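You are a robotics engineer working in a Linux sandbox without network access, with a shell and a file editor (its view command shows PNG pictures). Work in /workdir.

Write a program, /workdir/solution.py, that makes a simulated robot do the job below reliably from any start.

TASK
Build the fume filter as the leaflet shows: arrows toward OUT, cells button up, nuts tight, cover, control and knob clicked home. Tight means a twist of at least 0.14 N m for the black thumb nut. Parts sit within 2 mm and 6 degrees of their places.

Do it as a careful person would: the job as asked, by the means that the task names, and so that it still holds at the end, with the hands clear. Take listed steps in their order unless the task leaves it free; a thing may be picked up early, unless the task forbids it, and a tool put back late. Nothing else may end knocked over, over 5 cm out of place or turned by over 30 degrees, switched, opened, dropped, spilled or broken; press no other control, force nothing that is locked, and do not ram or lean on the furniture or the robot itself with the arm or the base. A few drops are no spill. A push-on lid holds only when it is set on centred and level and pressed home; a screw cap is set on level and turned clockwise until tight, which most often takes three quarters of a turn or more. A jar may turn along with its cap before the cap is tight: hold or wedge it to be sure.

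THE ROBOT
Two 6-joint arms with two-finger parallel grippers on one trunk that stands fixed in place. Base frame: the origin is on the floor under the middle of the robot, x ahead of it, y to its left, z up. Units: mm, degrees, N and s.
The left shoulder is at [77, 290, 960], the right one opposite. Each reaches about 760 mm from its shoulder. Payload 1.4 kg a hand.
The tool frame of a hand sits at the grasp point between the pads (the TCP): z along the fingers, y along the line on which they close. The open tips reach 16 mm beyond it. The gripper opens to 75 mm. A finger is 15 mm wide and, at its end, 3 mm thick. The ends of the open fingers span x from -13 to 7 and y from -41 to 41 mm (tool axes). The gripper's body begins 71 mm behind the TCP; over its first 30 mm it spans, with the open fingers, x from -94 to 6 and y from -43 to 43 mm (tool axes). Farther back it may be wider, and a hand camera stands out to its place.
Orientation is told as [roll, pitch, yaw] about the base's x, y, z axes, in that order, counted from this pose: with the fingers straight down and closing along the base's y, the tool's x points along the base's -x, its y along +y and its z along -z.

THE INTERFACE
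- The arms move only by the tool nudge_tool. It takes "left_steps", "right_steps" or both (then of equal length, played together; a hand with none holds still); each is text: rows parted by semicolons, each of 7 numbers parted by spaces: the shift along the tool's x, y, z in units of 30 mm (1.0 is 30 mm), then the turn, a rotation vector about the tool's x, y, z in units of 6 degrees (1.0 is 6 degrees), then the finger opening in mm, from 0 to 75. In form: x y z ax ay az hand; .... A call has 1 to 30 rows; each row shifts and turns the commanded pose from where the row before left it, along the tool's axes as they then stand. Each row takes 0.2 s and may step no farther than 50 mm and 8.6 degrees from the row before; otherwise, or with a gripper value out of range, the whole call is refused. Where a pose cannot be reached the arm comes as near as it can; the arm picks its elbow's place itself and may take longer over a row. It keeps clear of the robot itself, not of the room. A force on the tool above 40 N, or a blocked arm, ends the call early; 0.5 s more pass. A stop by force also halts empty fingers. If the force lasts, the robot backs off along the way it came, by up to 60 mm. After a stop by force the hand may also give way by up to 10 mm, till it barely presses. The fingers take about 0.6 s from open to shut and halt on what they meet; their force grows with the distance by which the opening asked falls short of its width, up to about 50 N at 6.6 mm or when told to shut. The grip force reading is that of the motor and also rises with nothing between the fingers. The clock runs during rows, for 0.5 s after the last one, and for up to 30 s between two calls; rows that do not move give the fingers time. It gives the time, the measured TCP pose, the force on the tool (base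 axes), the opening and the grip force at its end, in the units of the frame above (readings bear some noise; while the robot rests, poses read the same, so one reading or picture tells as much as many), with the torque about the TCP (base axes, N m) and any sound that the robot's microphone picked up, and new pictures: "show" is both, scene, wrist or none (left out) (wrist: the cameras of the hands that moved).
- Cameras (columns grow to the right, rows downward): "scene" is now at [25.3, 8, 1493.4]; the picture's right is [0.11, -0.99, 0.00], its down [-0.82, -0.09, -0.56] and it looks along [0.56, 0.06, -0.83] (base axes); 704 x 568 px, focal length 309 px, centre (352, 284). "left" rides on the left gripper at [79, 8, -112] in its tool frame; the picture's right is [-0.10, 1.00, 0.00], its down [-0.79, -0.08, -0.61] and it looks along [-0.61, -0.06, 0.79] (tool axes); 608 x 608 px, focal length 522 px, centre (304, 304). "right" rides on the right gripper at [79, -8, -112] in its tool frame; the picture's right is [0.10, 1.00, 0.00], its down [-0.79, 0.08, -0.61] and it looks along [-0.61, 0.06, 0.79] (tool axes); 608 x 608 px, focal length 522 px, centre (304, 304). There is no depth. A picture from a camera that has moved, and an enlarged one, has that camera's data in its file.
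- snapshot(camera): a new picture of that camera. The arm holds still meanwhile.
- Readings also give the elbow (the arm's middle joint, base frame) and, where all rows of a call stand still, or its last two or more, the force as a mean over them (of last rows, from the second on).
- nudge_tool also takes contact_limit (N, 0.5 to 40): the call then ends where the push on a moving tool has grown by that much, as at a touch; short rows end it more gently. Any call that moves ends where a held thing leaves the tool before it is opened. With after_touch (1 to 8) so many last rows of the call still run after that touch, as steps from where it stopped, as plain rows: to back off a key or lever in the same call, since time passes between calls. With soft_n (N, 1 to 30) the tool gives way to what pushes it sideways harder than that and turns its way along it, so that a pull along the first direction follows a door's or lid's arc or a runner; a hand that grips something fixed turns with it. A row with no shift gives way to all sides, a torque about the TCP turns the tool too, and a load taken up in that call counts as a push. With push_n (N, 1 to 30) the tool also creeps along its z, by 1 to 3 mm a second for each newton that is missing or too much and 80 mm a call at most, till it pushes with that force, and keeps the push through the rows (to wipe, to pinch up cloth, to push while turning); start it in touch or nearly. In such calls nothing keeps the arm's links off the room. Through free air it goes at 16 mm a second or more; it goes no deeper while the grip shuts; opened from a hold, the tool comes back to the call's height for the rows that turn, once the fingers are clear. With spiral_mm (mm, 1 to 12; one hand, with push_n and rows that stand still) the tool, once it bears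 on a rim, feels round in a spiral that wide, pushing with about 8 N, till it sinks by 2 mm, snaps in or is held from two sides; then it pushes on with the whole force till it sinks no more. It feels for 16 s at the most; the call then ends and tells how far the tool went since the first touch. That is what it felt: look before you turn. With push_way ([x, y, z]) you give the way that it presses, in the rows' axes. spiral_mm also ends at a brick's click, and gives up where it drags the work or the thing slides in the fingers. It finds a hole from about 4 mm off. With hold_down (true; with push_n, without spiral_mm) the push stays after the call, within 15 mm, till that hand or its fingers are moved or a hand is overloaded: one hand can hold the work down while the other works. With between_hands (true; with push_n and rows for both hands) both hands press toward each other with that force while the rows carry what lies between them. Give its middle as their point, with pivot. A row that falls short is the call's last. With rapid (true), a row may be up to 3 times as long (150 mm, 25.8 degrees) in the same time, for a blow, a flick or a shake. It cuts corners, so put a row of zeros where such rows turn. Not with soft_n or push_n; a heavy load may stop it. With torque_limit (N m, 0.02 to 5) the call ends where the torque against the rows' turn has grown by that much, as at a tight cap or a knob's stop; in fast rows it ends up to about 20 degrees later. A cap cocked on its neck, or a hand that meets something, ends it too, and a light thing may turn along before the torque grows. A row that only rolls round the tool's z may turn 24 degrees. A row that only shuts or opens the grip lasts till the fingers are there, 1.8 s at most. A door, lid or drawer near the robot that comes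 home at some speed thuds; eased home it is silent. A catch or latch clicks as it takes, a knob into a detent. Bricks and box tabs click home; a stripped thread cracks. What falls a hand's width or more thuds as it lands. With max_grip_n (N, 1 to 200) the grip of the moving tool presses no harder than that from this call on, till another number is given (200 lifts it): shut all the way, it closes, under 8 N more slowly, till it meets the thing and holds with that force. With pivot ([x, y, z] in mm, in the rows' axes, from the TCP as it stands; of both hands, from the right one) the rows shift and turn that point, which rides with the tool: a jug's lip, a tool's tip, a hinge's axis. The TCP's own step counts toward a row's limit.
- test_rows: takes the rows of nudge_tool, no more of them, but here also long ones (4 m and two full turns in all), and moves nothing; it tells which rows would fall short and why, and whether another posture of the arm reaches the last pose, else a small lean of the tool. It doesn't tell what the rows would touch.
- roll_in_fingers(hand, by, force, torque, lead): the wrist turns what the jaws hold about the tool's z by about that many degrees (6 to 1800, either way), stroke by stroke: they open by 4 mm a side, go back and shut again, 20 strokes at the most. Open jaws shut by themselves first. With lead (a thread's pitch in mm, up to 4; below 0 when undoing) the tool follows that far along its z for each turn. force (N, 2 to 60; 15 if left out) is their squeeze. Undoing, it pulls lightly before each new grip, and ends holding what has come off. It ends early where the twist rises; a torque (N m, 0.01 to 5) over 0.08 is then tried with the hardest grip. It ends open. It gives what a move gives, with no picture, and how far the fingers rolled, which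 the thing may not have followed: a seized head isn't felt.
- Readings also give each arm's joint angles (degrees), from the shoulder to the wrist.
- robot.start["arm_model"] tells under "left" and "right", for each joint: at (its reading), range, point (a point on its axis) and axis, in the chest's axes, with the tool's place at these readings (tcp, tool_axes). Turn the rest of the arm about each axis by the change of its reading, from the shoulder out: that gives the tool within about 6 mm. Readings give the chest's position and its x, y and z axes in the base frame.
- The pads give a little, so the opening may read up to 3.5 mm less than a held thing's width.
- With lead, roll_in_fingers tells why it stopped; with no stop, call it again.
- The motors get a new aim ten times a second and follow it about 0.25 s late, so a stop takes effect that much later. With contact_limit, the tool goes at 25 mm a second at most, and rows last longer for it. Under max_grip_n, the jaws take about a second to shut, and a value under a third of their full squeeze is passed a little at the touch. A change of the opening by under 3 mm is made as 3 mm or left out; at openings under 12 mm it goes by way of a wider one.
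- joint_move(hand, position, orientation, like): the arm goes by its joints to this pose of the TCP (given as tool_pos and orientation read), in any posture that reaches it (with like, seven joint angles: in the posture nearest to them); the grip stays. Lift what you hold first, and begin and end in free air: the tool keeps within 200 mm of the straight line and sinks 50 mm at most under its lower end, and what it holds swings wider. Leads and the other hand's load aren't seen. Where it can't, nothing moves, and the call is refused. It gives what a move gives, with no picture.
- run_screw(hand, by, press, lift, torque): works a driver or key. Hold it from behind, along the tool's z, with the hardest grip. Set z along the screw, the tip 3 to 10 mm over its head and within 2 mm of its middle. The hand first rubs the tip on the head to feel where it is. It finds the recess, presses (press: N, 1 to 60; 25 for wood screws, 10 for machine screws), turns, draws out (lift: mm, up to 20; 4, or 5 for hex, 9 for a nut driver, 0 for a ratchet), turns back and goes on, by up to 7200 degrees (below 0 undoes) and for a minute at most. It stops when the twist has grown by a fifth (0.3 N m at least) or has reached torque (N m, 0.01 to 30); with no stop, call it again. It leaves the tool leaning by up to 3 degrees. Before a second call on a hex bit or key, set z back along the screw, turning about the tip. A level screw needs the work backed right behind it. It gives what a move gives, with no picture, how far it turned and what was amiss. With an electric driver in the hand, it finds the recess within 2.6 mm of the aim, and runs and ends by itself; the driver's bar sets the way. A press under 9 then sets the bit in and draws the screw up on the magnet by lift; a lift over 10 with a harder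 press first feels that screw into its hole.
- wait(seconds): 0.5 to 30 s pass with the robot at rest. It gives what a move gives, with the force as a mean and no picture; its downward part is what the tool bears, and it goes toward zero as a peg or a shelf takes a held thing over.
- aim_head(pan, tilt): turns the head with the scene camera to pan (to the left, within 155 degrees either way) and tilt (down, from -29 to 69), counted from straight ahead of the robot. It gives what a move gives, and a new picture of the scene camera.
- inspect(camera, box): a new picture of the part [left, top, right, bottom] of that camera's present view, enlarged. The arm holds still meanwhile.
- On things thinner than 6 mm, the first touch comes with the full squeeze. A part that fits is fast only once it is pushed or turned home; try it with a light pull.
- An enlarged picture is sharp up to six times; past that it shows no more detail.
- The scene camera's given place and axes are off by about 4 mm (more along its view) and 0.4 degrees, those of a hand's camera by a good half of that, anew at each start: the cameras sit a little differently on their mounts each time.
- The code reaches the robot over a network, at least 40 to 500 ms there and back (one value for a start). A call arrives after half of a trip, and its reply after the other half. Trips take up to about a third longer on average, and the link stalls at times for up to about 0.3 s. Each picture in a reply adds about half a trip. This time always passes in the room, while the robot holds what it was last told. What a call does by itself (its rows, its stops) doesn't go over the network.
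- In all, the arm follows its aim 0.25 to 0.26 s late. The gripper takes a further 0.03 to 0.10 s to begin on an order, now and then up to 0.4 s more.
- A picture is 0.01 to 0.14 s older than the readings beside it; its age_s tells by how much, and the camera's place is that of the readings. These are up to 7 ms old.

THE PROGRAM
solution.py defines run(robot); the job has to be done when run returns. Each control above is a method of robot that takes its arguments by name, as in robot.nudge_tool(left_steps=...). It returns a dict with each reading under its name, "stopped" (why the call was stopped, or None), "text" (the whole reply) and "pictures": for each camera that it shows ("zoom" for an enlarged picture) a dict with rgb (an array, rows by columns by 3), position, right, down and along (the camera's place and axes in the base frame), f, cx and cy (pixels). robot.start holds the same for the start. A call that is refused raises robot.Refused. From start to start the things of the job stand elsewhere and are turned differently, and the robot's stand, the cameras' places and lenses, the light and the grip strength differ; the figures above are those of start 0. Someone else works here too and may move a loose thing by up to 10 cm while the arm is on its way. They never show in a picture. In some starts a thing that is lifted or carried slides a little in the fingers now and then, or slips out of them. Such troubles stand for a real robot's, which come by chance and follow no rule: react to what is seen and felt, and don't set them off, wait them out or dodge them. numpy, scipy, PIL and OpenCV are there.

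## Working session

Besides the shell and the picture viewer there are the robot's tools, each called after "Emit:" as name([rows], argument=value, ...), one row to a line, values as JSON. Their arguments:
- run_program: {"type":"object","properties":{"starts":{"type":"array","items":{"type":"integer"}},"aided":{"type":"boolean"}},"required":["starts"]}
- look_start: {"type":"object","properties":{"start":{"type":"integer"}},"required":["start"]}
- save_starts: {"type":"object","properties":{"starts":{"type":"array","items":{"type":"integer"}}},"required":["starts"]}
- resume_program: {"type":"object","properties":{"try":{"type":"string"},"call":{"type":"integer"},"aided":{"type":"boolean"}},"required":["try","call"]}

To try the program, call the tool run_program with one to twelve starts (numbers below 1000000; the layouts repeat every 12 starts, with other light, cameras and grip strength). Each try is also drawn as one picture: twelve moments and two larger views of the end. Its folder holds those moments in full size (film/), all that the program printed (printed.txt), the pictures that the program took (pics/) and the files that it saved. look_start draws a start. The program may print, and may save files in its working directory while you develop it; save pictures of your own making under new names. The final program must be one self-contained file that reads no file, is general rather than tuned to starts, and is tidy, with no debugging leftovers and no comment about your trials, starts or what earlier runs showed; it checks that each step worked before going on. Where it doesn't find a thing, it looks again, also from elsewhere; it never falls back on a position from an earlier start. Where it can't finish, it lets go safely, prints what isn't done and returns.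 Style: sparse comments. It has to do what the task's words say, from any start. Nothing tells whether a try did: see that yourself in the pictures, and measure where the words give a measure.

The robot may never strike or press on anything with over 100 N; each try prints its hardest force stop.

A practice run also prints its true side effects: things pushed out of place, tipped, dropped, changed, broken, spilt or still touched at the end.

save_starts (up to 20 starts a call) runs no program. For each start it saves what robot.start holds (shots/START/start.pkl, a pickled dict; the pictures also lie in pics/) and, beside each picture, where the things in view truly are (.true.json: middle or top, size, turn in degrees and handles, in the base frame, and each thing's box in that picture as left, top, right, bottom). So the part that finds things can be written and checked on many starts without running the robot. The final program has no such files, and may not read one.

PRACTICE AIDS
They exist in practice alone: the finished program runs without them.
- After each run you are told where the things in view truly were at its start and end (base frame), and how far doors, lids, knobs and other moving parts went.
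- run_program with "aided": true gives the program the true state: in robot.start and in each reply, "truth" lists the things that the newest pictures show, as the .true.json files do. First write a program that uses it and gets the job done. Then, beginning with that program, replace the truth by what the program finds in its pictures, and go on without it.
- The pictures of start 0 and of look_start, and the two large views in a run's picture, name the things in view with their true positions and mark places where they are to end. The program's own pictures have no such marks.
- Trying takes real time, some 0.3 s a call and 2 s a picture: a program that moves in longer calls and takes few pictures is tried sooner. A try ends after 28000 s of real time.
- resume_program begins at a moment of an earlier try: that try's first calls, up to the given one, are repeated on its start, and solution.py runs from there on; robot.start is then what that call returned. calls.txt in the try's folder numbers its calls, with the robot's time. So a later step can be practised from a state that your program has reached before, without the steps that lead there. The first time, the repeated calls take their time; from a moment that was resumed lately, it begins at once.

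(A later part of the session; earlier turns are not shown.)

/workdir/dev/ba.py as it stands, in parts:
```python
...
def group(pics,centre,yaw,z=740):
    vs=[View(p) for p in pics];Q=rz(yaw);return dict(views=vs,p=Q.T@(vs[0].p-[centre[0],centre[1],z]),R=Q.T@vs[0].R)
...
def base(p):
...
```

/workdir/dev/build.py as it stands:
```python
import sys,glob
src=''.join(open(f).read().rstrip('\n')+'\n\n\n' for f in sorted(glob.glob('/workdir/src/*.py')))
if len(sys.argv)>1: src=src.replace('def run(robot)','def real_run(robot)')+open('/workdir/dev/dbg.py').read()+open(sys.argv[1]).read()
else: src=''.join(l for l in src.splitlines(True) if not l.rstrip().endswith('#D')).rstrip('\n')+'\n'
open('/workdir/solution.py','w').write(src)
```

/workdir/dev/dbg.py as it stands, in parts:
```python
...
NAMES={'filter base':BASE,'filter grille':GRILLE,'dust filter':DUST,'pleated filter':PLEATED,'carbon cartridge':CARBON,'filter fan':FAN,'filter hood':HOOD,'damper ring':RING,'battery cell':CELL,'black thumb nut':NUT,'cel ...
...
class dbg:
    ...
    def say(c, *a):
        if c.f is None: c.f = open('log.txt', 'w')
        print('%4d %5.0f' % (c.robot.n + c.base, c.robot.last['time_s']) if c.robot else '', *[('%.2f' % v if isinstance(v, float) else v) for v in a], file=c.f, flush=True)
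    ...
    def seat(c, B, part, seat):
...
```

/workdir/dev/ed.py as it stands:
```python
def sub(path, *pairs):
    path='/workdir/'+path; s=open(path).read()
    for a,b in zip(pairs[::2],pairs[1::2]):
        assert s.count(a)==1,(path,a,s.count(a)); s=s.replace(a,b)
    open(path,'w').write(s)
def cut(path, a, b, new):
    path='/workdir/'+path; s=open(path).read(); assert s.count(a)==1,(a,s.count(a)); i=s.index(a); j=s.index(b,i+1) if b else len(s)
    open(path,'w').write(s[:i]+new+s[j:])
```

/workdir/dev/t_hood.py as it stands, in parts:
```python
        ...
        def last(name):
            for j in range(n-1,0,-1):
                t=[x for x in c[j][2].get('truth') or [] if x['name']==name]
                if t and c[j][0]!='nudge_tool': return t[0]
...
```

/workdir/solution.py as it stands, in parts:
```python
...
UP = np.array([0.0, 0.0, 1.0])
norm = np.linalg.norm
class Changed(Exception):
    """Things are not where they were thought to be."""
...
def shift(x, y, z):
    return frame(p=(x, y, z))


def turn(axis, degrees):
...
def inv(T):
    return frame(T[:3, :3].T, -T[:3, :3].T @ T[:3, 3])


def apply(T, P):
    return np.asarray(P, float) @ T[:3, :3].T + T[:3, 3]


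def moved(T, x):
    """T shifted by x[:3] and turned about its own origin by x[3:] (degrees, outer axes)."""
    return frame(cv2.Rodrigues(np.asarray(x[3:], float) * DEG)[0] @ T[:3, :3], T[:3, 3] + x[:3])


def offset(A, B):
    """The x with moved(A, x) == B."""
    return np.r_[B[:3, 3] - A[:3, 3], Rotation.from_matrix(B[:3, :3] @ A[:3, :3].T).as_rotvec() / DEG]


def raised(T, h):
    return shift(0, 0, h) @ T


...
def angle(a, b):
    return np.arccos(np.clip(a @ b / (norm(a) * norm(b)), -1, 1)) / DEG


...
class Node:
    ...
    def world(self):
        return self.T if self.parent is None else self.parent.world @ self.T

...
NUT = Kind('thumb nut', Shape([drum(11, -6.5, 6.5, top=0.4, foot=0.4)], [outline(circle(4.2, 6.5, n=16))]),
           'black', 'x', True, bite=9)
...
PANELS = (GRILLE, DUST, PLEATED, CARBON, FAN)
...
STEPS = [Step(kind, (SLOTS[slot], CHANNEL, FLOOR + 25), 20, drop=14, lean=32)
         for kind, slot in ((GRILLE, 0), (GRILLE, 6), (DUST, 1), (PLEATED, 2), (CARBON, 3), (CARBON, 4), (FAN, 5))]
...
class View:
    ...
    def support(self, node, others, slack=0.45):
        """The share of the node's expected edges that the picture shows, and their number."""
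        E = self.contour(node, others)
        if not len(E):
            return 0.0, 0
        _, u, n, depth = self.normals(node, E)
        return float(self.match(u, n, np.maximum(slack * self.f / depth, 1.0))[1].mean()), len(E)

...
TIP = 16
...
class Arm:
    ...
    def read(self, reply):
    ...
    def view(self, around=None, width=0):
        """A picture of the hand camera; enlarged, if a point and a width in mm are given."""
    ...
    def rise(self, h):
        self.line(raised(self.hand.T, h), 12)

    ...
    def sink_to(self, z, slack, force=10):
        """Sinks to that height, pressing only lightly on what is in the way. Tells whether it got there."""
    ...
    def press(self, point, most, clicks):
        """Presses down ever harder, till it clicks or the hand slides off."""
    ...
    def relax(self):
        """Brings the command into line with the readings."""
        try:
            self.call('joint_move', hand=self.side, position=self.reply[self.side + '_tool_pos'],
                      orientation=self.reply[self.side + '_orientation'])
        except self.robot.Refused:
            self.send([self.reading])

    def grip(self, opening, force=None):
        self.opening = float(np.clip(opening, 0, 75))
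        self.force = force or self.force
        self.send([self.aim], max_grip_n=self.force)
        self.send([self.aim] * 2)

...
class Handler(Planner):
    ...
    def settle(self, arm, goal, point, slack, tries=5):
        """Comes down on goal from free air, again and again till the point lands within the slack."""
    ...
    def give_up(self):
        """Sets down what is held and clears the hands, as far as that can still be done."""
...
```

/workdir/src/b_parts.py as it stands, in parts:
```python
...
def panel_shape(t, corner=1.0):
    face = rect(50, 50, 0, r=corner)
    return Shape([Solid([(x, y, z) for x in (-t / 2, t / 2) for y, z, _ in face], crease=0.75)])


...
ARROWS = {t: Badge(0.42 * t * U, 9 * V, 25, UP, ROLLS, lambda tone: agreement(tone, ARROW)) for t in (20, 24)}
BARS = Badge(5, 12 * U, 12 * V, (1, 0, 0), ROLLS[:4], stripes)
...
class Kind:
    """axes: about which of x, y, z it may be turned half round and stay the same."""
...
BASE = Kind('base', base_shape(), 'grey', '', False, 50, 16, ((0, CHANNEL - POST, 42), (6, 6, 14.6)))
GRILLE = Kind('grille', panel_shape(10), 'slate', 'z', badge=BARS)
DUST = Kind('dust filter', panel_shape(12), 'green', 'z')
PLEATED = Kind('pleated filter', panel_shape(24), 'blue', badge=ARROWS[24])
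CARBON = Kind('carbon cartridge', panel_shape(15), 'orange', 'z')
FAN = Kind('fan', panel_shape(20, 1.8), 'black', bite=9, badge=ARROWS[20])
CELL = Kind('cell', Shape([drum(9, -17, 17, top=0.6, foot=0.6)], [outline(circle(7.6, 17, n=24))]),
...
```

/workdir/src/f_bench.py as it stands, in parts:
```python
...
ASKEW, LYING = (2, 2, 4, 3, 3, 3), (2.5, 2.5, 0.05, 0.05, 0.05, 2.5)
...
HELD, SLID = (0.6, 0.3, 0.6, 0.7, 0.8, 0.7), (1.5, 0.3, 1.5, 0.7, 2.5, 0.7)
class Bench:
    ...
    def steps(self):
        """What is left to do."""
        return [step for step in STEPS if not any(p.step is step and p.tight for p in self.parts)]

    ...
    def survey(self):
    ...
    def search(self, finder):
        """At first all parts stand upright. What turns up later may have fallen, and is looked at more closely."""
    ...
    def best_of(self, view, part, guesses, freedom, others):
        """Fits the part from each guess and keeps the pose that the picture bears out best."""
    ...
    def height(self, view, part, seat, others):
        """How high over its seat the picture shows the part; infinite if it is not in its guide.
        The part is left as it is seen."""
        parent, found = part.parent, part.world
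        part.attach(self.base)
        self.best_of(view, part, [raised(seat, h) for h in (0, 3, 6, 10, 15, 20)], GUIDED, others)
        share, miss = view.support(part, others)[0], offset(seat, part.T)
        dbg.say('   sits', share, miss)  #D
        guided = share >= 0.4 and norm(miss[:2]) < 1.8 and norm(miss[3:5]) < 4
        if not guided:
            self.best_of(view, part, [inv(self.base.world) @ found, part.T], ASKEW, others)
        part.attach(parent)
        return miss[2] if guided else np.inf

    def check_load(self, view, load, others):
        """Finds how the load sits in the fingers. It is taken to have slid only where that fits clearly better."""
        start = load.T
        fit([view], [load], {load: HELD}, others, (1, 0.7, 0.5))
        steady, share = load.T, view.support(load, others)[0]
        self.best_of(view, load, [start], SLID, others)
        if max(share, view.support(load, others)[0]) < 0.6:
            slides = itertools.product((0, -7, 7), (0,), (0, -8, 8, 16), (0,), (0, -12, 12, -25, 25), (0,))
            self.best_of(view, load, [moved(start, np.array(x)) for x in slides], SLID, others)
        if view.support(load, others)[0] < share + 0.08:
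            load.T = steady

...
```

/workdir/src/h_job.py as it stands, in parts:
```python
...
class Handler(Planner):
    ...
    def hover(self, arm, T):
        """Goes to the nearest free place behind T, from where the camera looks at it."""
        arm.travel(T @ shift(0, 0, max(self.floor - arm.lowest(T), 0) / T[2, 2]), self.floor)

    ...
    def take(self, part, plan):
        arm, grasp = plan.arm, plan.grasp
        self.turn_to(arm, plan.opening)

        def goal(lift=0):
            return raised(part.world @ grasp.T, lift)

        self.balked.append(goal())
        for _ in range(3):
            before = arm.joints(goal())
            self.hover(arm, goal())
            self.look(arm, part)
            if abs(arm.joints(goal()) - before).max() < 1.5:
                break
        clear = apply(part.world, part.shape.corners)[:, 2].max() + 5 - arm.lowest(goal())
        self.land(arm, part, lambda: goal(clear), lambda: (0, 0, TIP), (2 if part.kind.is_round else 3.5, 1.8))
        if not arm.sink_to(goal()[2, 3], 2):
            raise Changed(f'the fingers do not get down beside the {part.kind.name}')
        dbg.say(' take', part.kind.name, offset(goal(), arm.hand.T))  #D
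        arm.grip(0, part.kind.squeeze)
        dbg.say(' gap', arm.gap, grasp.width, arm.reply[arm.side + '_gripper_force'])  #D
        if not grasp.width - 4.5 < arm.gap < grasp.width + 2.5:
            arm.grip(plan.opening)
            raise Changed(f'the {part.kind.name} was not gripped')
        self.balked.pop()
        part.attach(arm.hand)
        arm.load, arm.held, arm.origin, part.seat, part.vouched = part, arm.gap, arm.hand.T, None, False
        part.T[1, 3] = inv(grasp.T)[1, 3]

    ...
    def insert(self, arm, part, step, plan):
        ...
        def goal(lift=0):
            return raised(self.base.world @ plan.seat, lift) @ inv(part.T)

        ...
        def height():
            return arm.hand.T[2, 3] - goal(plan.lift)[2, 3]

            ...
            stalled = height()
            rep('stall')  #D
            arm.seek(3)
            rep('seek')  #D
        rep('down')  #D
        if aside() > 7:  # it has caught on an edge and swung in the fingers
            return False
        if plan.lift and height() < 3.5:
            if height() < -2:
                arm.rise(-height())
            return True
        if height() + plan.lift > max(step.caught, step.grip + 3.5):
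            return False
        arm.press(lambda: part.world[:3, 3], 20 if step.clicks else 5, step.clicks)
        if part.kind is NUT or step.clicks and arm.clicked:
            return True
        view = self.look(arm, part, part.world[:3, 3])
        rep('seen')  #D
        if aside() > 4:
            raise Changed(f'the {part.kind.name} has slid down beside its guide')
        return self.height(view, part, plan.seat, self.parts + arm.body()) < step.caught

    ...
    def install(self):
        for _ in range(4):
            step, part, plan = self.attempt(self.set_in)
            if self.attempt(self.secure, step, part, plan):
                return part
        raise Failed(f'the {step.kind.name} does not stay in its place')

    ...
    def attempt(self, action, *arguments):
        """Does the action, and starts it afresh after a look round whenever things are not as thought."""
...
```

```bash
cd /workdir && cp -r src /tmp/src_v2 && cp -r src dev/src_v2 && python - <<'EOF'
exec(open('/workdir/dev/ed.py').read())
sub('src/h_job.py',
"""        self.hover(arm, goal())
        self.look(arm, part)
        slack = (1.4, 0.7)""",
"""        self.hover(arm, goal())
        self.look(arm, part)
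        if norm(offset(plan.grasp.T, inv(part.T))[3:]) > 15:
            raise Changed(f'the {part.kind.name} has swung in the fingers')
        slack = (1.4, 0.7)""",
"""            if height() < -2:
                arm.rise(-height())
            return True
        if height() + plan.lift > max(step.caught, step.grip + 3.5):
            return False
        arm.press(lambda: part.world[:3, 3], 20 if step.clicks else 5, step.clicks)
        if part.kind is NUT or step.clicks and arm.clicked:
            return True
""",
"""            if height() < -2:
                arm.rise(-height())
        elif height() + plan.lift > max(step.caught, step.grip + 3.5):
            return False
        else:
            arm.press(lambda: part.world[:3, 3], 20 if step.clicks else 5, step.clicks)
        if part.kind is NUT or step.clicks and arm.clicked:
            return True
""")
sub('src/f_bench.py',
"""        guided = share >= 0.4 and norm(miss[:2]) < 1.8 and norm(miss[3:5]) < 4
        if not guided:
            self.best_of(view, part, [inv(self.base.world) @ found, part.T], ASKEW, others)
""",
"""        guided, level = share >= 0.4 and norm(miss[:2]) < 1.8 and norm(miss[3:5]) < 4, part.T
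        if not guided or share < 0.7 and part.kind in PANELS:
            on_corner = [raised(seat, 12) @ shift(0, -4 * s, 0) @ turn(0, s * roll)
                         for s in (1, -1) for roll in (10, 20, 32, 44) if part.kind in PANELS]
            self.best_of(view, part, [inv(self.base.world) @ found, level] + on_corner, ASKEW, others)
            dbg.say('   askew', view.support(part, others)[0], offset(seat, part.T))  #D
            guided = guided and (view.support(part, others)[0] < share + 0.15 or norm(offset(seat, part.T)[3:]) < 7)
            part.T = level if guided else part.T
""",
"""        if max(share, view.support(load, others)[0]) < 0.6:
            slides = itertools.product((0, -7, 7), (0,), (0, -8, 8, 16), (0,), (0, -12, 12, -25, 25), (0,))
            self.best_of(view, load, [moved(start, np.array(x)) for x in slides], SLID, others)
""",
"""        if max(share, view.support(load, others)[0]) < 0.6:
            slides = itertools.product((0, -7, 7), (0,), (0, -8, 8, 16), (0,), (0, -12, 12, -25, 25), (0,))
            swings = [shift(0, 0, TIP - 5) @ turn(1, a) @ shift(0, 0, 5 - TIP) @ start for a in range(-60, 61, 8)]
            self.best_of(view, load, [moved(start, np.array(x)) for x in slides] + swings, SLID, others)
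""")
EOF
cat > dev/x7.py <<'EOF'

def go(robot):
    """Panel harness: the first two tries of each panel miss across the channel."""
    seed = int(abs(robot.start['left_tool_pos'][0] * 10)); rng = np.random.default_rng(seed)
    STEPS[:] = [s for s in STEPS if s.kind in PANELS]
    B = Handler(robot); miss = []
    real_land, real_look = Handler.land, Handler.look
    def true_of(B, part):
        T = dbg.robot.truth or []
        b = [t for t in T if t['name'] == 'filter base']; m = [t for t in T if NAMES.get(t['name']) is part.kind]
        if b and m:
            W = shift(*b[0]['centre'][:2], 740) @ turn(2, b[0]['yaw']); mine = inv(B.base.world) @ part.world
            t = min(m, key=lambda t: norm(apply(inv(W), t['centre']) - mine[:3, 3]))
            dbg.say('TRUE', part.kind.name[:4], 'mine', mine[:3, 3], 'tilt %.0f' % angle(mine[:3, 2], UP), 'true', apply(inv(W), t['centre']), 'tilt', t['tilt'])
    def look(B, arm, target, around=None):
        try: return real_look(B, arm, target, around)
        finally:
            if target is not None and target.kind in PANELS and target.parent is not None: true_of(B, target)
    def land(B, arm, target, goal, point, slack, close=False):
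        if arm.load and close and miss:
            d = B.base.world[:3, 1] * miss.pop()
            real_land(B, arm, target, lambda: shift(*d) @ goal(), point, (1.0, 0.7), close)
            e = apply(arm.hand.T, point()) - apply(goal(), point())
            dbg.say('DROP forced', arm.side, target.kind.name[:4], arm.force, 'along %.1f across %.1f' % (e @ np.cross(UP, arm.hand.T[:3, 1]), e @ arm.hand.T[:3, 1]), 'grip', inv(target.T)[:3, 3])
        else: real_land(B, arm, target, goal, point, slack, close)
    Handler.land, Handler.look = land, look
    B.attempt(B.begin)
    for k in range(7):
        B.steps[0].kind.squeeze = (20, 45)[(k + seed) % 2]
        miss[:] = [rng.uniform(2, 4.5) * rng.choice([-1, 1]) for _ in range(2)]
        B.install()
    B.survey()
    print('panels in')
EOF
python dev/build.py dev/x7.py && python -c "import ast;ast.parse(open('solution.py').read())"
```

```text
(no output)
```

Emit:
run_program(starts=[168,170,171,173,176,177], aided=true)

```text
start 168: the program ran to its end; ended at 1158 s after 717 calls; force stops 0; side effects: none; picture: runs/052_start168/film.png
truly, at the start (base frame, mm): filter base middle [560.0, -7.0, 780.0], turned -68.0 degrees; filter grille middle [443.0, 383.0, 765.0], turned -81.0 degrees; dust filter middle [397.0, 202.0, 765.0], turned -67.0 degrees; pleated filter middle [569.0, 238.0, 765.0], turned -84.0 degrees; carbon cartridge middle [483.0, 264.0, 765.0], turned -98.0 degrees; carbon cartridge middle [561.0, 144.0, 765.0], turned -89.0 degrees; filter grille middle [691.0, 122.0, 765.0], turned -123.0 degrees; filter hood middle [627.0, -223.0, 764.0], turned -95.0 degrees; damper ring middle [512.0, -137.0, 744.0], turned -92.0 degrees; battery cell middle [508.0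, 199.0, 758.0], turned -125.0 degrees; damper ring middle [515.0, -175.0, 744.0], turned -91.0 degrees; battery cell middle [376.0, 69.0, 758.0], turned -62.0 degrees; black thumb nut middle [442.0, -256.0, 747.0], turned -81.0 degrees; black thumb nut middle [557.0, -337.0, 747.0], turned -113.0 degrees; cell cover middle [431.0, -197.0, 752.0], turned -59.0 degrees; speed control middle [411.0, -72.0, 755.0], turned -115.0 degrees
truly, at the end (base frame, mm): filter base middle [426.0, -61.0, 780.0], turned -135.0 degrees; filter grille middle [475.0, -27.0, 771.0], turned -135.0 degrees; dust filter middle [465.0, -37.0, 771.0], turned -135.0 degrees; pleated filter middle [449.0, -52.0, 771.0], turned -136.0 degrees; carbon cartridge middle [432.0, -69.0, 771.0], turned -135.0 degrees; carbon cartridge middle [419.0, -82.0, 771.0], turned -135.0 degrees; filter fan middle [404.0, -97.0, 771.0], turned -135.0 degrees; filter grille middle [390.0, -110.0, 771.0], turned -135.0 degrees; filter hood middle [627.0, -223.0, 764.0], turned -95.0 degrees; damper ring middle [508.0, -275.0, 744.0], turned -93.0 degrees; battery cell middle [508.0, 199.0, 758.0], turned -125.0 degrees; damper ring middle [515.0, -175.0, 744.0], turned -91.0 degrees; battery cell middle [376.0, 69.0, 758.0], turned -62.0 degrees; black thumb nut middle [442.0, -256.0, 747.0], turned -81.0 degrees; black thumb nut middle [557.0, -337.0, 747.0], turned -113.0 degrees; cell cover middle [417.0, -200.0, 752.0], turned 31.0 degrees
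panels in

start 170: the program ran to its end; ended at 1502 s after 853 calls; force stops 0; side effects: none; picture: runs/052_start170/film.png
truly, at the start (base frame, mm): filter base middle [559.0, 47.0, 780.0], turned -99.0 degrees; filter grille middle [500.0, 342.0, 765.0], turned -66.0 degrees; dust filter middle [570.0, 190.0, 765.0], turned -121.0 degrees; pleated filter middle [601.0, 322.0, 765.0], turned -121.0 degrees; carbon cartridge middle [391.0, 270.0, 765.0], turned -58.0 degrees; carbon cartridge middle [669.0, 209.0, 765.0], turned -75.0 degrees; filter fan middle [560.0, 258.0, 765.0], turned -56.0 degrees; filter grille middle [650.0, 163.0, 765.0], turned -103.0 degrees; filter hood middle [621.0, -162.0, 764.0], turned -96.0 degrees; damper ring middle [520.0, -99.0, 744.0], turned -92.0 degrees; battery cell middle [386.0, 54.0, 758.0], turned -75.0 degrees; damper ring middle [517.0, -172.0, 744.0], turned -114.0 degrees; battery cell middle [401.0, 99.0, 758.0], turned -72.0 degrees; black thumb nut middle [643.0, -320.0, 747.0], turned -113.0 degrees; black thumb nut middle [553.0, -314.0, 747.0], turned -124.0 degrees; cell cover middle [444.0, -223.0, 752.0], turned -106.0 degrees
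truly, at the end (base frame, mm): filter base middle [427.0, -59.0, 780.0], turned -134.0 degrees; filter grille middle [476.0, -23.0, 771.0], turned -134.0 degrees; dust filter middle [466.0, -34.0, 771.0], turned -134.0 degrees; pleated filter middle [451.0, -50.0, 771.0], turned -134.0 degrees; carbon cartridge middle [434.0, -66.0, 771.0], turned -134.0 degrees; carbon cartridge middle [421.0, -80.0, 771.0], turned -133.0 degrees; filter fan middle [406.0, -95.0, 771.0], turned -134.0 degrees; filter grille middle [393.0, -109.0, 771.0], turned -134.0 degrees; filter hood middle [621.0, -162.0, 764.0], turned -96.0 degrees; damper ring middle [503.0, -364.0, 744.0], turned -121.0 degrees; battery cell middle [386.0, 54.0, 758.0], turned -75.0 degrees; damper ring middle [517.0, -172.0, 744.0], turned -114.0 degrees; battery cell middle [401.0, 99.0, 758.0], turned -72.0 degrees; black thumb nut middle [643.0, -320.0, 747.0], turned -113.0 degrees; black thumb nut middle [553.0, -314.0, 747.0], turned -124.0 degrees; cell cover middle [444.0, -223.0, 752.0], turned -106.0 degrees
panels in

start 171: the program ran to its end; ended at 1357 s after 731 calls; force stops 0; side effects: none; picture: runs/052_start171/film.png
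truly, at the start (base frame, mm): filter base middle [559.0, 22.0, 780.0], turned -64.0 degrees; filter grille middle [530.0, 283.0, 765.0], turned -53.0 degrees; dust filter middle [396.0, 207.0, 765.0], turned -102.0 degrees; pleated filter middle [535.0, 356.0, 765.0], turned -61.0 degrees; carbon cartridge middle [422.0, 258.0, 765.0], turned -95.0 degrees; carbon cartridge middle [679.0, 191.0, 765.0], turned -82.0 degrees; filter fan middle [601.0, 259.0, 765.0], turned -109.0 degrees; filter grille middle [677.0, 147.0, 765.0], turned -93.0 degrees; filter hood middle [720.0, -197.0, 764.0], turned -88.0 degrees; damper ring middle [392.0, -28.0, 744.0], turned -102.0 degrees; battery cell middle [395.0, 90.0, 758.0], turned -117.0 degrees; damper ring middle [516.0, -122.0, 744.0], turned -72.0 degrees; battery cell middle [518.0, 213.0, 758.0], turned -92.0 degrees; black thumb nut middle [572.0, -217.0, 747.0], turned -71.0 degrees; black thumb nut middle [463.0, -362.0, 747.0], turned -62.0 degrees; cell cover middle [395.0, -299.0, 752.0], turned -47.0 degrees
truly, at the end (base frame, mm): filter base middle [432.0, -54.0, 780.0], turned -133.0 degrees; filter grille middle [480.0, -18.0, 771.0], turned -133.0 degrees; dust filter middle [469.0, -28.0, 771.0], turned -133.0 degrees; pleated filter middle [454.0, -44.0, 771.0], turned -133.0 degrees; carbon cartridge middle [439.0, -61.0, 771.0], turned -134.0 degrees; carbon cartridge middle [426.0, -75.0, 771.0], turned -133.0 degrees; filter fan middle [411.0, -90.0, 771.0], turned -133.0 degrees; filter grille middle [398.0, -104.0, 771.0], turned 47.0 degrees; filter hood middle [720.0, -197.0, 764.0], turned -88.0 degrees; damper ring middle [430.0, -211.0, 744.0], turned -131.0 degrees; battery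 cell middle [395.0, 90.0, 758.0], turned -117.0 degrees; damper ring middle [534.0, -302.0, 744.0], turned -103.0 degrees; battery cell middle [518.0, 213.0, 758.0], turned -92.0 degrees; black thumb nut middle [572.0, -217.0, 747.0], turned -71.0 degrees; black thumb nut middle [463.0, -362.0, 747.0], turned -62.0 degrees; cell cover middle [395.0, -299.0, 752.0], turned -47.0 degrees
panels in

start 173: the program ran to its end; ended at 1523 s after 846 calls; force stops 0; side effects: none; picture: runs/052_start173/film.png
truly, at the start (base frame, mm): filter base middle [555.0, 21.0, 780.0], turned -59.0 degrees; filter grille middle [588.0, 335.0, 765.0], turned -75.0 degrees; dust filter middle [414.0, 207.0, 765.0], turned -108.0 degrees; pleated filter middle [658.0, 330.0, 765.0], turned -87.0 degrees; carbon cartridge middle [455.0, 289.0, 765.0], turned -56.0 degrees; carbon cartridge middle [560.0, 242.0, 765.0], turned -96.0 degrees; filter fan middle [666.0, 181.0, 765.0], turned -74.0 degrees; filter grille middle [735.0, 252.0, 765.0], turned -65.0 degrees; filter hood middle [692.0, -213.0, 764.0], turned -94.0 degrees; battery cell middle [557.0, 156.0, 758.0], turned -57.0 degrees; battery cell middle [473.0, 159.0, 758.0], turned -120.0 degrees; black thumb nut middle [576.0, -280.0, 747.0], turned -65.0 degrees; black thumb nut middle [398.0, -313.0, 747.0], turned -65.0 degrees; cell cover middle [469.0, -318.0, 752.0], turned -77.0 degrees; speed control middle [385.0, -71.0, 755.0], turned -99.0 degrees; speed knob middle [375.0, -17.0, 747.0], turned -112.0 degrees
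truly, at the end (base frame, mm): filter base middle [436.0, -55.0, 780.0], turned -130.0 degrees; filter grille middle [482.0, -16.0, 771.0], turned -130.0 degrees; dust filter middle [472.0, -27.0, 771.0], turned -130.0 degrees; pleated filter middle [458.0, -44.0, 771.0], turned -130.0 degrees; carbon cartridge middle [431.0, -77.0, 771.0], turned -130.0 degrees; carbon cartridge middle [443.0, -61.0, 771.0], turned -130.0 degrees; filter fan middle [417.0, -92.0, 771.0], turned -130.0 degrees; filter grille middle [405.0, -106.0, 771.0], turned -130.0 degrees; filter hood middle [692.0, -213.0, 764.0], turned -94.0 degrees; damper ring middle [504.0, -199.0, 744.0], turned -108.0 degrees; battery cell middle [557.0, 156.0, 758.0], turned -57.0 degrees; damper ring middle [575.0, -174.0, 744.0], turned -72.0 degrees; battery cell middle [473.0, 159.0, 758.0], turned -120.0 degrees; black thumb nut middle [576.0, -280.0, 747.0], turned -65.0 degrees; black thumb nut middle [398.0, -313.0, 747.0], turned -65.0 degrees; cell cover middle [469.0, -318.0, 752.0], turned -77.0 degrees
panels in

start 176: the program ran to its end; ended at 1270 s after 694 calls; force stops 0; side effects: none; picture: runs/052_start176/film.png
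truly, at the start (base frame, mm): filter base middle [502.0, 67.0, 780.0], turned -98.0 degrees; filter grille middle [362.0, 351.0, 765.0], turned -51.0 degrees; dust filter middle [332.0, 238.0, 765.0], turned -62.0 degrees; pleated filter middle [605.0, 395.0, 765.0], turned -79.0 degrees; carbon cartridge middle [505.0, 213.0, 765.0], turned -87.0 degrees; carbon cartridge middle [533.0, 293.0, 765.0], turned -78.0 degrees; filter fan middle [614.0, 251.0, 765.0], turned -101.0 degrees; filter grille middle [572.0, 209.0, 765.0], turned -77.0 degrees; filter hood middle [606.0, -205.0, 764.0], turned -94.0 degrees; damper ring middle [526.0, -82.0, 744.0], turned -90.0 degrees; battery cell middle [317.0, 124.0, 758.0], turned -82.0 degrees; damper ring middle [433.0, -47.0, 744.0], turned -118.0 degrees; battery cell middle [405.0, 212.0, 758.0], turned -67.0 degrees; black thumb nut middle [514.0, -193.0, 747.0], turned -96.0 degrees; black thumb nut middle [473.0, -312.0, 747.0], turned -67.0 degrees; cell cover middle [340.0, -194.0, 752.0], turned -84.0 degrees
truly, at the end (base frame, mm): filter base middle [383.0, -64.0, 780.0], turned -133.0 degrees; filter grille middle [350.0, -114.0, 771.0], turned -133.0 degrees; dust filter middle [421.0, -38.0, 771.0], turned -133.0 degrees; pleated filter middle [406.0, -54.0, 771.0], turned -133.0 degrees; carbon cartridge middle [377.0, -85.0, 771.0], turned -133.0 degrees; carbon cartridge middle [390.0, -72.0, 771.0], turned -133.0 degrees; filter fan middle [363.0, -100.0, 771.0], turned -134.0 degrees; filter grille middle [431.0, -28.0, 771.0], turned -133.0 degrees; filter hood middle [606.0, -205.0, 764.0], turned -94.0 degrees; damper ring middle [526.0, -82.0, 744.0], turned -90.0 degrees; battery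 cell middle [317.0, 124.0, 758.0], turned -82.0 degrees; damper ring middle [441.0, -245.0, 744.0], turned -119.0 degrees; battery cell middle [405.0, 212.0, 758.0], turned -67.0 degrees; black thumb nut middle [514.0, -193.0, 747.0], turned -96.0 degrees; black thumb nut middle [473.0, -312.0, 747.0], turned -67.0 degrees; cell cover middle [340.0, -194.0, 752.0], turned -84.0 degrees
panels in

start 177: the program ran to its end; ended at 1019 s after 617 calls; force stops 0; side effects: none; picture: runs/052_start177/film.png
truly, at the start (base frame, mm): filter base middle [564.0, -13.0, 780.0], turned -79.0 degrees; filter grille middle [572.0, 229.0, 765.0], turned -93.0 degrees; dust filter middle [529.0, 110.0, 765.0], turned -122.0 degrees; pleated filter middle [559.0, 384.0, 765.0], turned -127.0 degrees; carbon cartridge middle [503.0, 275.0, 765.0], turned -57.0 degrees; carbon cartridge middle [638.0, 205.0, 765.0], turned -102.0 degrees; filter fan middle [595.0, 285.0, 765.0], turned -65.0 degrees; filter grille middle [604.0, 135.0, 765.0], turned -75.0 degrees; filter hood middle [672.0, -253.0, 764.0], turned -104.0 degrees; damper ring middle [457.0, -102.0, 744.0], turned -85.0 degrees; battery cell middle [498.0, 163.0, 758.0], turned -64.0 degrees; damper ring middle [501.0, -153.0, 744.0], turned -73.0 degrees; battery cell middle [377.0, -43.0, 758.0], turned -95.0 degrees; black thumb nut middle [575.0, -185.0, 747.0], turned -97.0 degrees; black thumb nut middle [570.0, -286.0, 747.0], turned -112.0 degrees; cell cover middle [477.0, -301.0, 752.0], turned -74.0 degrees
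truly, at the end (base frame, mm): filter base middle [417.0, -55.0, 780.0], turned -126.0 degrees; filter grille middle [460.0, -13.0, 771.0], turned -126.0 degrees; dust filter middle [452.0, -24.0, 771.0], turned -126.0 degrees; pleated filter middle [439.0, -43.0, 771.0], turned -126.0 degrees; carbon cartridge middle [425.0, -61.0, 771.0], turned -126.0 degrees; carbon cartridge middle [414.0, -76.0, 771.0], turned -126.0 degrees; filter fan middle [401.0, -93.0, 771.0], turned -126.0 degrees; filter grille middle [390.0, -108.0, 771.0], turned -126.0 degrees; filter hood middle [672.0, -253.0, 764.0], turned -104.0 degrees; damper ring middle [507.0, -223.0, 744.0], turned -113.0 degrees; battery cell middle [498.0, 163.0, 758.0], turned -64.0 degrees; damper ring middle [501.0, -153.0, 744.0], turned -73.0 degrees; battery cell middle [404.0, -282.0, 758.0], turned -125.0 degrees; black thumb nut middle [575.0, -185.0, 747.0], turned -97.0 degrees; black thumb nut middle [570.0, -286.0, 747.0], turned -112.0 degrees; cell cover middle [477.0, -301.0, 752.0], turned -74.0 degrees
panels in
```

```bash
cd /workdir; cat > dev/t_pan.py <<'EOF'
import glob,re,sys
for f in sorted(glob.glob(f'runs/{sys.argv[1]}_start*/log.txt')):
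    L=open(f).read().split('\n'); print('==',f[5:-8])
    idx=[i for i,l in enumerate(L) if 'DROP forced' in l]+[len(L)]
    for a,b in zip(idx,idx[1:]):
        w=L[a].split(); out=['%s %s %sN al%s'%(w[0],w[5],w[6],w[8])]; after=False
        for l in L[a+1:b]:
            if '   down ' in l or '   stall ' in l:
                v=[float(x) for x in re.search(r'\[([^\]]*)\]',l).group(1).split()]; out.append('%s(%.0f,z%.0f)'%(l.split()[2][0],(v[0]**2+v[1]**2)**.5,v[2])); after=True
            elif ' TRUE ' in l and after:
                m=re.findall(r'tilt (\d+)',l); out.append('t%s/%s'%tuple(m)); after=False
            elif 'CHANGED' in l: out.append('!'+l.split('CHANGED')[1].strip()[-14:])
            elif 'NOT HOME' in l: out.append('NH')
            elif 'askew' in l: out.append('ask')
            elif ' stage ' in l: out.append('stage')
            elif 'SEAT' in l:
                m=re.search(r'true \[([^\]]*)\].*tilt (\d+)',l); out.append('S z%s t%s'%(m.group(1).split()[2],m.group(2)) if m else 'S?'); break
        print('  ',' '.join(out)[:170])
EOF
python dev/t_pan.py 052
```

```text
== 052_start168
   171 gril 45N al-2.8 s(2,z20) d(2,z1) t2/1 S z31. t0
   246 gril 20N al4.6 s(3,z19) d(6,z13) t2/12
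   274 gril 20N al4.2 s(3,z23) d(6,z19) t0/25 d(6,z16) t0/22 !side its guide d(1,z0) t1/0 S z31. t0
   400 dust 45N al-3.5 d(9,z19) t0/0
   427 dust 45N al-3.1 d(8,z19) t0/0 d(0,z13) t0/0 S z31. t0
   485 plea 20N al4.3 s(2,z17) d(10,z12) t15/15 !in the fingers
   542 plea 20N al-4.3 d(12,z19) t0/0 d(1,z14) t0/0 S z31. t0
   613 carb 45N al-1.9 d(10,z19) t1/0
   630 carb 45N al3.6 s(3,z20) d(0,z1) t1/1 S z31. t0
   664 carb 20N al2.2 d(1,z13) t0/1 S z31. t0
   697 fan 45N al1.6 s(1,z18) d(3,z-0) t2/2 S z31. t0
== 052_start170
   185 gril 45N al-2.8 d(6,z20) t0/0
   218 gril 45N al3.4 d(2,z0) t1/0 S z31. t0
   259 gril 20N al3.1 d(2,z-0) t1/1 S z31. t0
   305 dust 45N al-2.9 s(5,z21) d(10,z19) t0/0
   328 dust 45N al4.7 d(6,z21) t1/1 d(1,z14) t1/0 S z31. t0
   403 plea 20N al3.5 s(3,z16) d(8,z10) t12/12
   443 plea 20N al-1.8 d(14,z19) t0/0 d(1,z13) t0/0 S z31. t0
   525 carb 45N al-2.6 d(1,z14) t1/1 S z31. t0
   658 carb 20N al-2.6 d(9,z19) t0/0
   691 carb 20N al5.0 s(4,z21) d(16,z8) t32/32 !in the fingers s(1,z17) d(3,z0) t1/0 S z31. t0
   793 fan 45N al-4.7 d(9,z21) t0/1
   834 fan 45N al3.7 s(3,z21) d(3,z1) t1/2 S z31. t0
== 052_start171
   226 gril 45N al3.1 s(2,z20) d(4,z1) t3/2 S z31. t0
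   402 gril 20N al2.1 d(1,z1) t1/179 S z31. t180
   439 dust 45N al3.5 s(3,z21) d(1,z2) t1/1 S z31. t0
   481 plea 20N al1.5 d(1,z13) t0/1 S z31. t0
   513 carb 45N al4.1 s(3,z20) d(0,z1) t1/2 S z31. t0
   602 carb 20N al-2.6 d(10,z20) t0/0
   643 carb 20N al-1.3 d(1,z12) t1/0 S z31. t0
   674 fan 45N al-2.6 d(10,z19) t0/1
   712 fan 45N al4.6 s(4,z21) d(2,z0) t1/0 S z31. t0
== 052_start173
   209 gril 45N al-1.7 d(7,z20) t0/0
   234 gril 45N al3.9 s(2,z20) d(1,z1) t1/1 S z31. t0
   320 gril 20N al3.7 s(5,z21) s(4,z16) d(12,z12) t28/28 !in the fingers
   389 gril 20N al-4.7 d(8,z21) t0/0 d(1,z-0) t1/0 S z31. t0
   451 dust 45N al4.4 s(5,z21) s(5,z17) d(7,z11) t11/11
   482 dust 45N al2.3 d(1,z11) t0/0 S z31. t0
   542 plea 20N al-4.0 d(15,z20) t0/0
   564 plea 20N al-4.5 d(15,z19) t0/0 d(0,z13) t0/0 S z31. t0
   626 carb 45N al-3.9 d(1,z13) t1/0 S z31. t0
   666 carb 20N al-3.0 d(14,z20) t0/0
   694 carb 20N al3.9 d(1,z12) t0/0 S z31. t0
   782 fan 45N al4.6 s(5,z20) d(4,z21) t1/2
   815 fan 45N al-4.3 d(12,z20) t1/1 d(1,z8) t1/1 S z31. t0
== 052_start176
   180 gril 20N al1.8 d(1,z1) t1/1 ask S z31. t0
   235 gril 45N al1.6 d(1,z-0) t1/0 ask S z31. t0
   267 dust 20N al-3.4 s(2,z16) d(10,z8) t22/23 !in the fingers
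   328 dust 20N al-2.3 s(1,z16) d(9,z10) t19/20 !in the fingers d(0,z14) t0/1 S z31. t0
   425 plea 45N al3.3 d(1,z11) t0/0 S z31. t0
   465 carb 20N al4.4 s(3,z17) d(14,z11) t24/24 !in the fingers
   535 carb 20N al3.0 d(1,z13) t1/1 S z31. t0
   588 carb 45N al4.1 s(5,z21) d(2,z-0) t1/1 S z31. t0
   655 fan 20N al-2.0 d(13,z19) t1/2
   677 fan 20N al2.4 d(2,z13) t0/1 S z31. t0
== 052_start177
   206 gril 45N al1.2 d(1,z-0) t0/0 S z31. t0
   248 gril 20N al4.0 d(1,z-0) t1/1 S z31. t0
   315 dust 45N al2.7 s(1,z17) d(0,z1) t0/0 S z31. t0
   380 plea 20N al-3.2 d(9,z20) t0/0
   402 plea 20N al2.0 d(1,z14) t0/0 S z31. t0
   442 carb 45N al3.8 s(3,z19) d(2,z6) t1/1
   465 carb 45N al-1.3 d(0,z14) t0/0 S z31. t0
   514 carb 20N al-4.7 d(17,z20) t0/0
   545 carb 20N al2.8 d(2,z12) t2/2 S z31. t0
   599 fan 45N al2.5 d(1,z10) t1/1 S z31. t0
```

```bash
cd /workdir && grep -h -B1 ' gap ' runs/052_start17[036]/log.txt | grep -v '^--' | paste - - | awk '{for(i=1;i<=NF;i++) if($i=="gap") print $4, $(i+1), $(i+2), $(i+3)}' | sort | awk '{k=$1" "($4>32?"hard":"soft"); d[k]=d[k]" "sprintf("%.1f",$2-$3)} END{for(k in d) print k, d[k]}' | sort; cat dev/x3.py; grep -h "left the tool" runs/0[34]*_start*/log.txt | wc -l
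```

```text
base hard  -0.8 -0.8 -0.7 -0.7
carbon hard  -1.0 -1.0 -1.0
carbon soft  -1.0 -0.6 -0.6 -0.5 -0.5 -0.5
damper soft  -1.1 -0.9 -0.9
dust hard  -0.8 -0.8
dust soft  -0.7 -0.7 -0.7
fan hard  -1.2 -1.0 -0.8
fan soft  -0.9
grille hard  -1.0 -1.0 -0.8 -0.8
grille soft  -0.8 -0.8 -0.8 -0.6
knob soft  -1.3 -1.1
pleated hard  -1.0
pleated soft  -0.8 -0.5
speed soft  -0.8 -0.8 -0.8
def go(robot):
    """Slip harness: opens the fingers in the course of some lifts."""
    rng = np.random.default_rng(int(abs(robot.start['left_tool_pos'][0] * 10)) + SEED)
    real_take, real_rise, count = Handler.take, Arm.rise, {}
    def take(B, part, plan):
        real_take(B, part, plan)
        n = count.get(part.kind, 0)
        plan.arm.doomed = part.kind is not BASE and n < (2 if part.kind in (GRILLE, CARBON, CELL, RING, NUT) else 1) and rng.random() < 0.6
        count[part.kind] = n + plan.arm.doomed
    def rise(arm, h):
        if getattr(arm, 'doomed', False) and arm.load:
            arm.doomed = False
            up = min(rng.uniform(45, 80), h)
            real_rise(arm, up); dbg.say('DROP', arm.load.kind.name, up, arm.load.world[:3, 3])
            load, arm.load = arm.load, None
            arm.opening = min(arm.gap + 6, 75); real_rise(arm, 15)
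            arm.load, arm.slipped = load, True
            raise Changed('dropped on purpose')
        real_rise(arm, h)
    Handler.take, Arm.rise, Handler.tighten = take, rise, lambda B, nut: setattr(nut, 'tight', True)
    real_survey = Handler.survey
    def survey(B):
        real_survey(B)
        odd = [(t['name'], t['centre'], t['tilt']) for t in dbg.robot.truth or [] if t.get('tilt', 0) > 3 and t['name'] in NAMES]
        if odd: dbg.say('TILTED', odd)
    Handler.survey = survey
    real_run(robot)
SEED = 0
21
```

```bash
cd /workdir && python - <<'EOF'
import glob,re
for f in sorted(glob.glob('runs/0[2345]*_start*/log.txt')):
    L=open(f).read().split('\n')
    for i,l in enumerate(L):
        if 'left the tool' in l and 'CHANGED' not in l:
            j=max([k for k in range(i) if ' gap ' in L[k]] or [0])
            if any('DROP ' in m and 'forced' not in m for m in L[j:i+2]): continue
            print(f[5:-8], L[j-1].split('[')[0].split(None,2)[-1], 'calls since grip', int(l.split()[0])-int(L[j].split()[0]), 'prev:', L[i-1].split(None,2)[-1][:28], '|', 'thud' in l+L[i+1], re.search(r'row \d+',l).group(0))
EOF
```

```text
025_start0 take cell cover  calls since grip 1 prev: gap 26.60 27.00 26.30 | False row 6
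029_start0 take thumb nut  calls since grip 138 prev: shut 90 [-0.9 -2.6  4. ] [5. | False row 13
030_start0 take thumb nut  calls since grip 150 prev: back 74.3 q6 -87.7 [ 0.2 -1. | False row 26
030_start0 take thumb nut  calls since grip 245 prev: truth [('base', [430.0, -44. | False row 1
031_start0 take grille  calls since grip 51 prev: look l [ 0.   0.7 -0.2 -0.   | False row 6
036_start2 take fan  calls since grip 1 prev: gap 19.40 20.00 15.70 | False row 7
036_start4 take pleated filter  calls since grip 1 prev: gap 23.50 24.00 16.30 | False row 11
036_start4 take pleated filter  calls since grip 1 prev: gap 23.50 24.00 16.30 | False row 8
036_start4 take fan  calls since grip 1 prev: gap 19.20 20.00 16.60 | False row 8
037_start7 take cell  calls since grip 1 prev: gap 17.00 18.05 21.50 | False row 7
041_start101 take damper ring  calls since grip 9 prev: look r [-0.5  0.  -0.3  0.1  | True row 6
041_start101 take carbon cartridge  calls since grip 1 prev: gap 14.60 15.00 16.10 | False row 6
043_start121 take carbon cartridge  calls since grip 1 prev: gap 14.30 15.00 16.60 | False row 6
049_start159 take damper ring  calls since grip 23 prev: landed [-2.2  0.7  0.7 -0.3  | True row 6
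052_start171 take grille  calls since grip 19 prev: settle [ 0.1 -1.4  1.5] 1.76 | False row 13
052_start177 take pleated filter  calls since grip 1 prev: gap 23.50 24.00 15.80 | False row 8
```

```bash
cd /workdir && python - <<'EOF'
exec(open('/workdir/dev/ed.py').read())
sub('src/b_parts.py',
"""GRILLE = Kind('grille', panel_shape(10), 'slate', 'z', badge=BARS)
DUST = Kind('dust filter', panel_shape(12), 'green', 'z')""",
"""GRILLE = Kind('grille', panel_shape(10), 'slate', 'z', squeeze=40, badge=BARS)
DUST = Kind('dust filter', panel_shape(12), 'green', 'z', squeeze=40)""",
"""CARBON = Kind('carbon cartridge', panel_shape(15), 'orange', 'z')
FAN = Kind('fan', panel_shape(20, 1.8), 'black', bite=9, badge=ARROWS[20])""",
"""CARBON = Kind('carbon cartridge', panel_shape(15), 'orange', 'z', squeeze=40)
FAN = Kind('fan', panel_shape(20, 1.8), 'black', squeeze=40, bite=9, badge=ARROWS[20])""")
EOF
cat > dev/x8.py <<'EOF'

def go(robot):
    """Drop harness: parts are let fall over their seats, or (panels) swung and let go."""
    seed = int(abs(robot.start['left_tool_pos'][0] * 10)); rng = np.random.default_rng(seed)
    B = Handler(robot); doom = []
    real_insert, real_survey = Handler.insert, Handler.survey
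    def insert(B, arm, part, step, plan):
        if not doom: return real_insert(B, arm, part, step, plan)
        how = doom.pop()
        goal = lambda lift: raised(B.base.world @ plan.seat, lift) @ inv(part.T)
        foot = lambda: apply(part.T, (0, 0, part.shape.low[2] * plan.seat[2, 2]))
        B.hover(arm, goal(0)); B.look(arm, part)
        if how == 'swing':
            arm.grip(0, 10)
            d = B.base.world[:3, 1] * rng.uniform(3, 5) * rng.choice([-1, 1])
            B.land(arm, part, lambda: shift(*d) @ goal(step.entry + 4), foot, (1.4, 0.7))
            arm.sink_to(goal(rng.uniform(0, 8))[2, 3], 1, 12); arm.relax()
            dbg.say('DROP swing', part.kind.name, d)
            return True
        h = step.entry + rng.uniform(6, 30)
        B.settle(arm, shift(*rng.normal(0, 1.2, 2), 0) @ goal(h), foot(), (4, 4), 1)
        dbg.say('DROP fall', part.kind.name, h - step.entry, offset(goal(0), arm.hand.T)[:2])
        load, arm.load = arm.load, None
        arm.grip(arm.gap + 5)
        arm.load, arm.slipped = load, True
        raise Changed('dropped on purpose')
    def survey(B):
        real_survey(B)
        report(B)
    def report(B):
        T = dbg.robot.truth or []; b = [t for t in T if t['name'] == 'filter base']
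        if not b: return
        W = inv(shift(*b[0]['centre'][:2], 740) @ turn(2, b[0]['yaw']))
        odd = [(t['name'], apply(W, t['centre']).round().tolist(), t['tilt']) for t in T if t['name'] in NAMES and t['name'] != 'filter base'
               and (3 < t['tilt'] < 177 or norm(apply(W, t['centre'])[:2]) < 90 and min(norm(apply(W, t['centre']) - s.seat[:3, 3]) for s in ALL) > 6)]
        if odd: dbg.say('TILTED', odd)
    Handler.insert, Handler.survey, Handler.tighten = insert, survey, lambda B, nut: setattr(nut, 'tight', True)
    ALL = list(STEPS)
    B.attempt(B.begin)
    while B.steps:
        step = B.steps[0]
        if step.kind in PANELS: doom[:] = [rng.choice(['swing', 'fall'])] if rng.random() < 0.7 else []
        else: doom[:] = ['fall'] if rng.random() < 0.8 else []
        try:
            part = B.install(); part.tight = True
            dbg.say('DONE', step.kind.name)
        except Failed as e:
            dbg.say('GAVE UP', step.kind.name, e); print('gave up', step.kind.name, e)
            B.give_up(); STEPS.remove(step); report(B)
            for p in [p for p in B.parts if p.kind is step.kind and p.parent and p.seat is None]: p.seat = p.T
        if robot.last['time_s'] > 4200: break
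EOF
python dev/build.py dev/x8.py && python -c "import ast;ast.parse(open('solution.py').read())"
```

```text
(no output)
```

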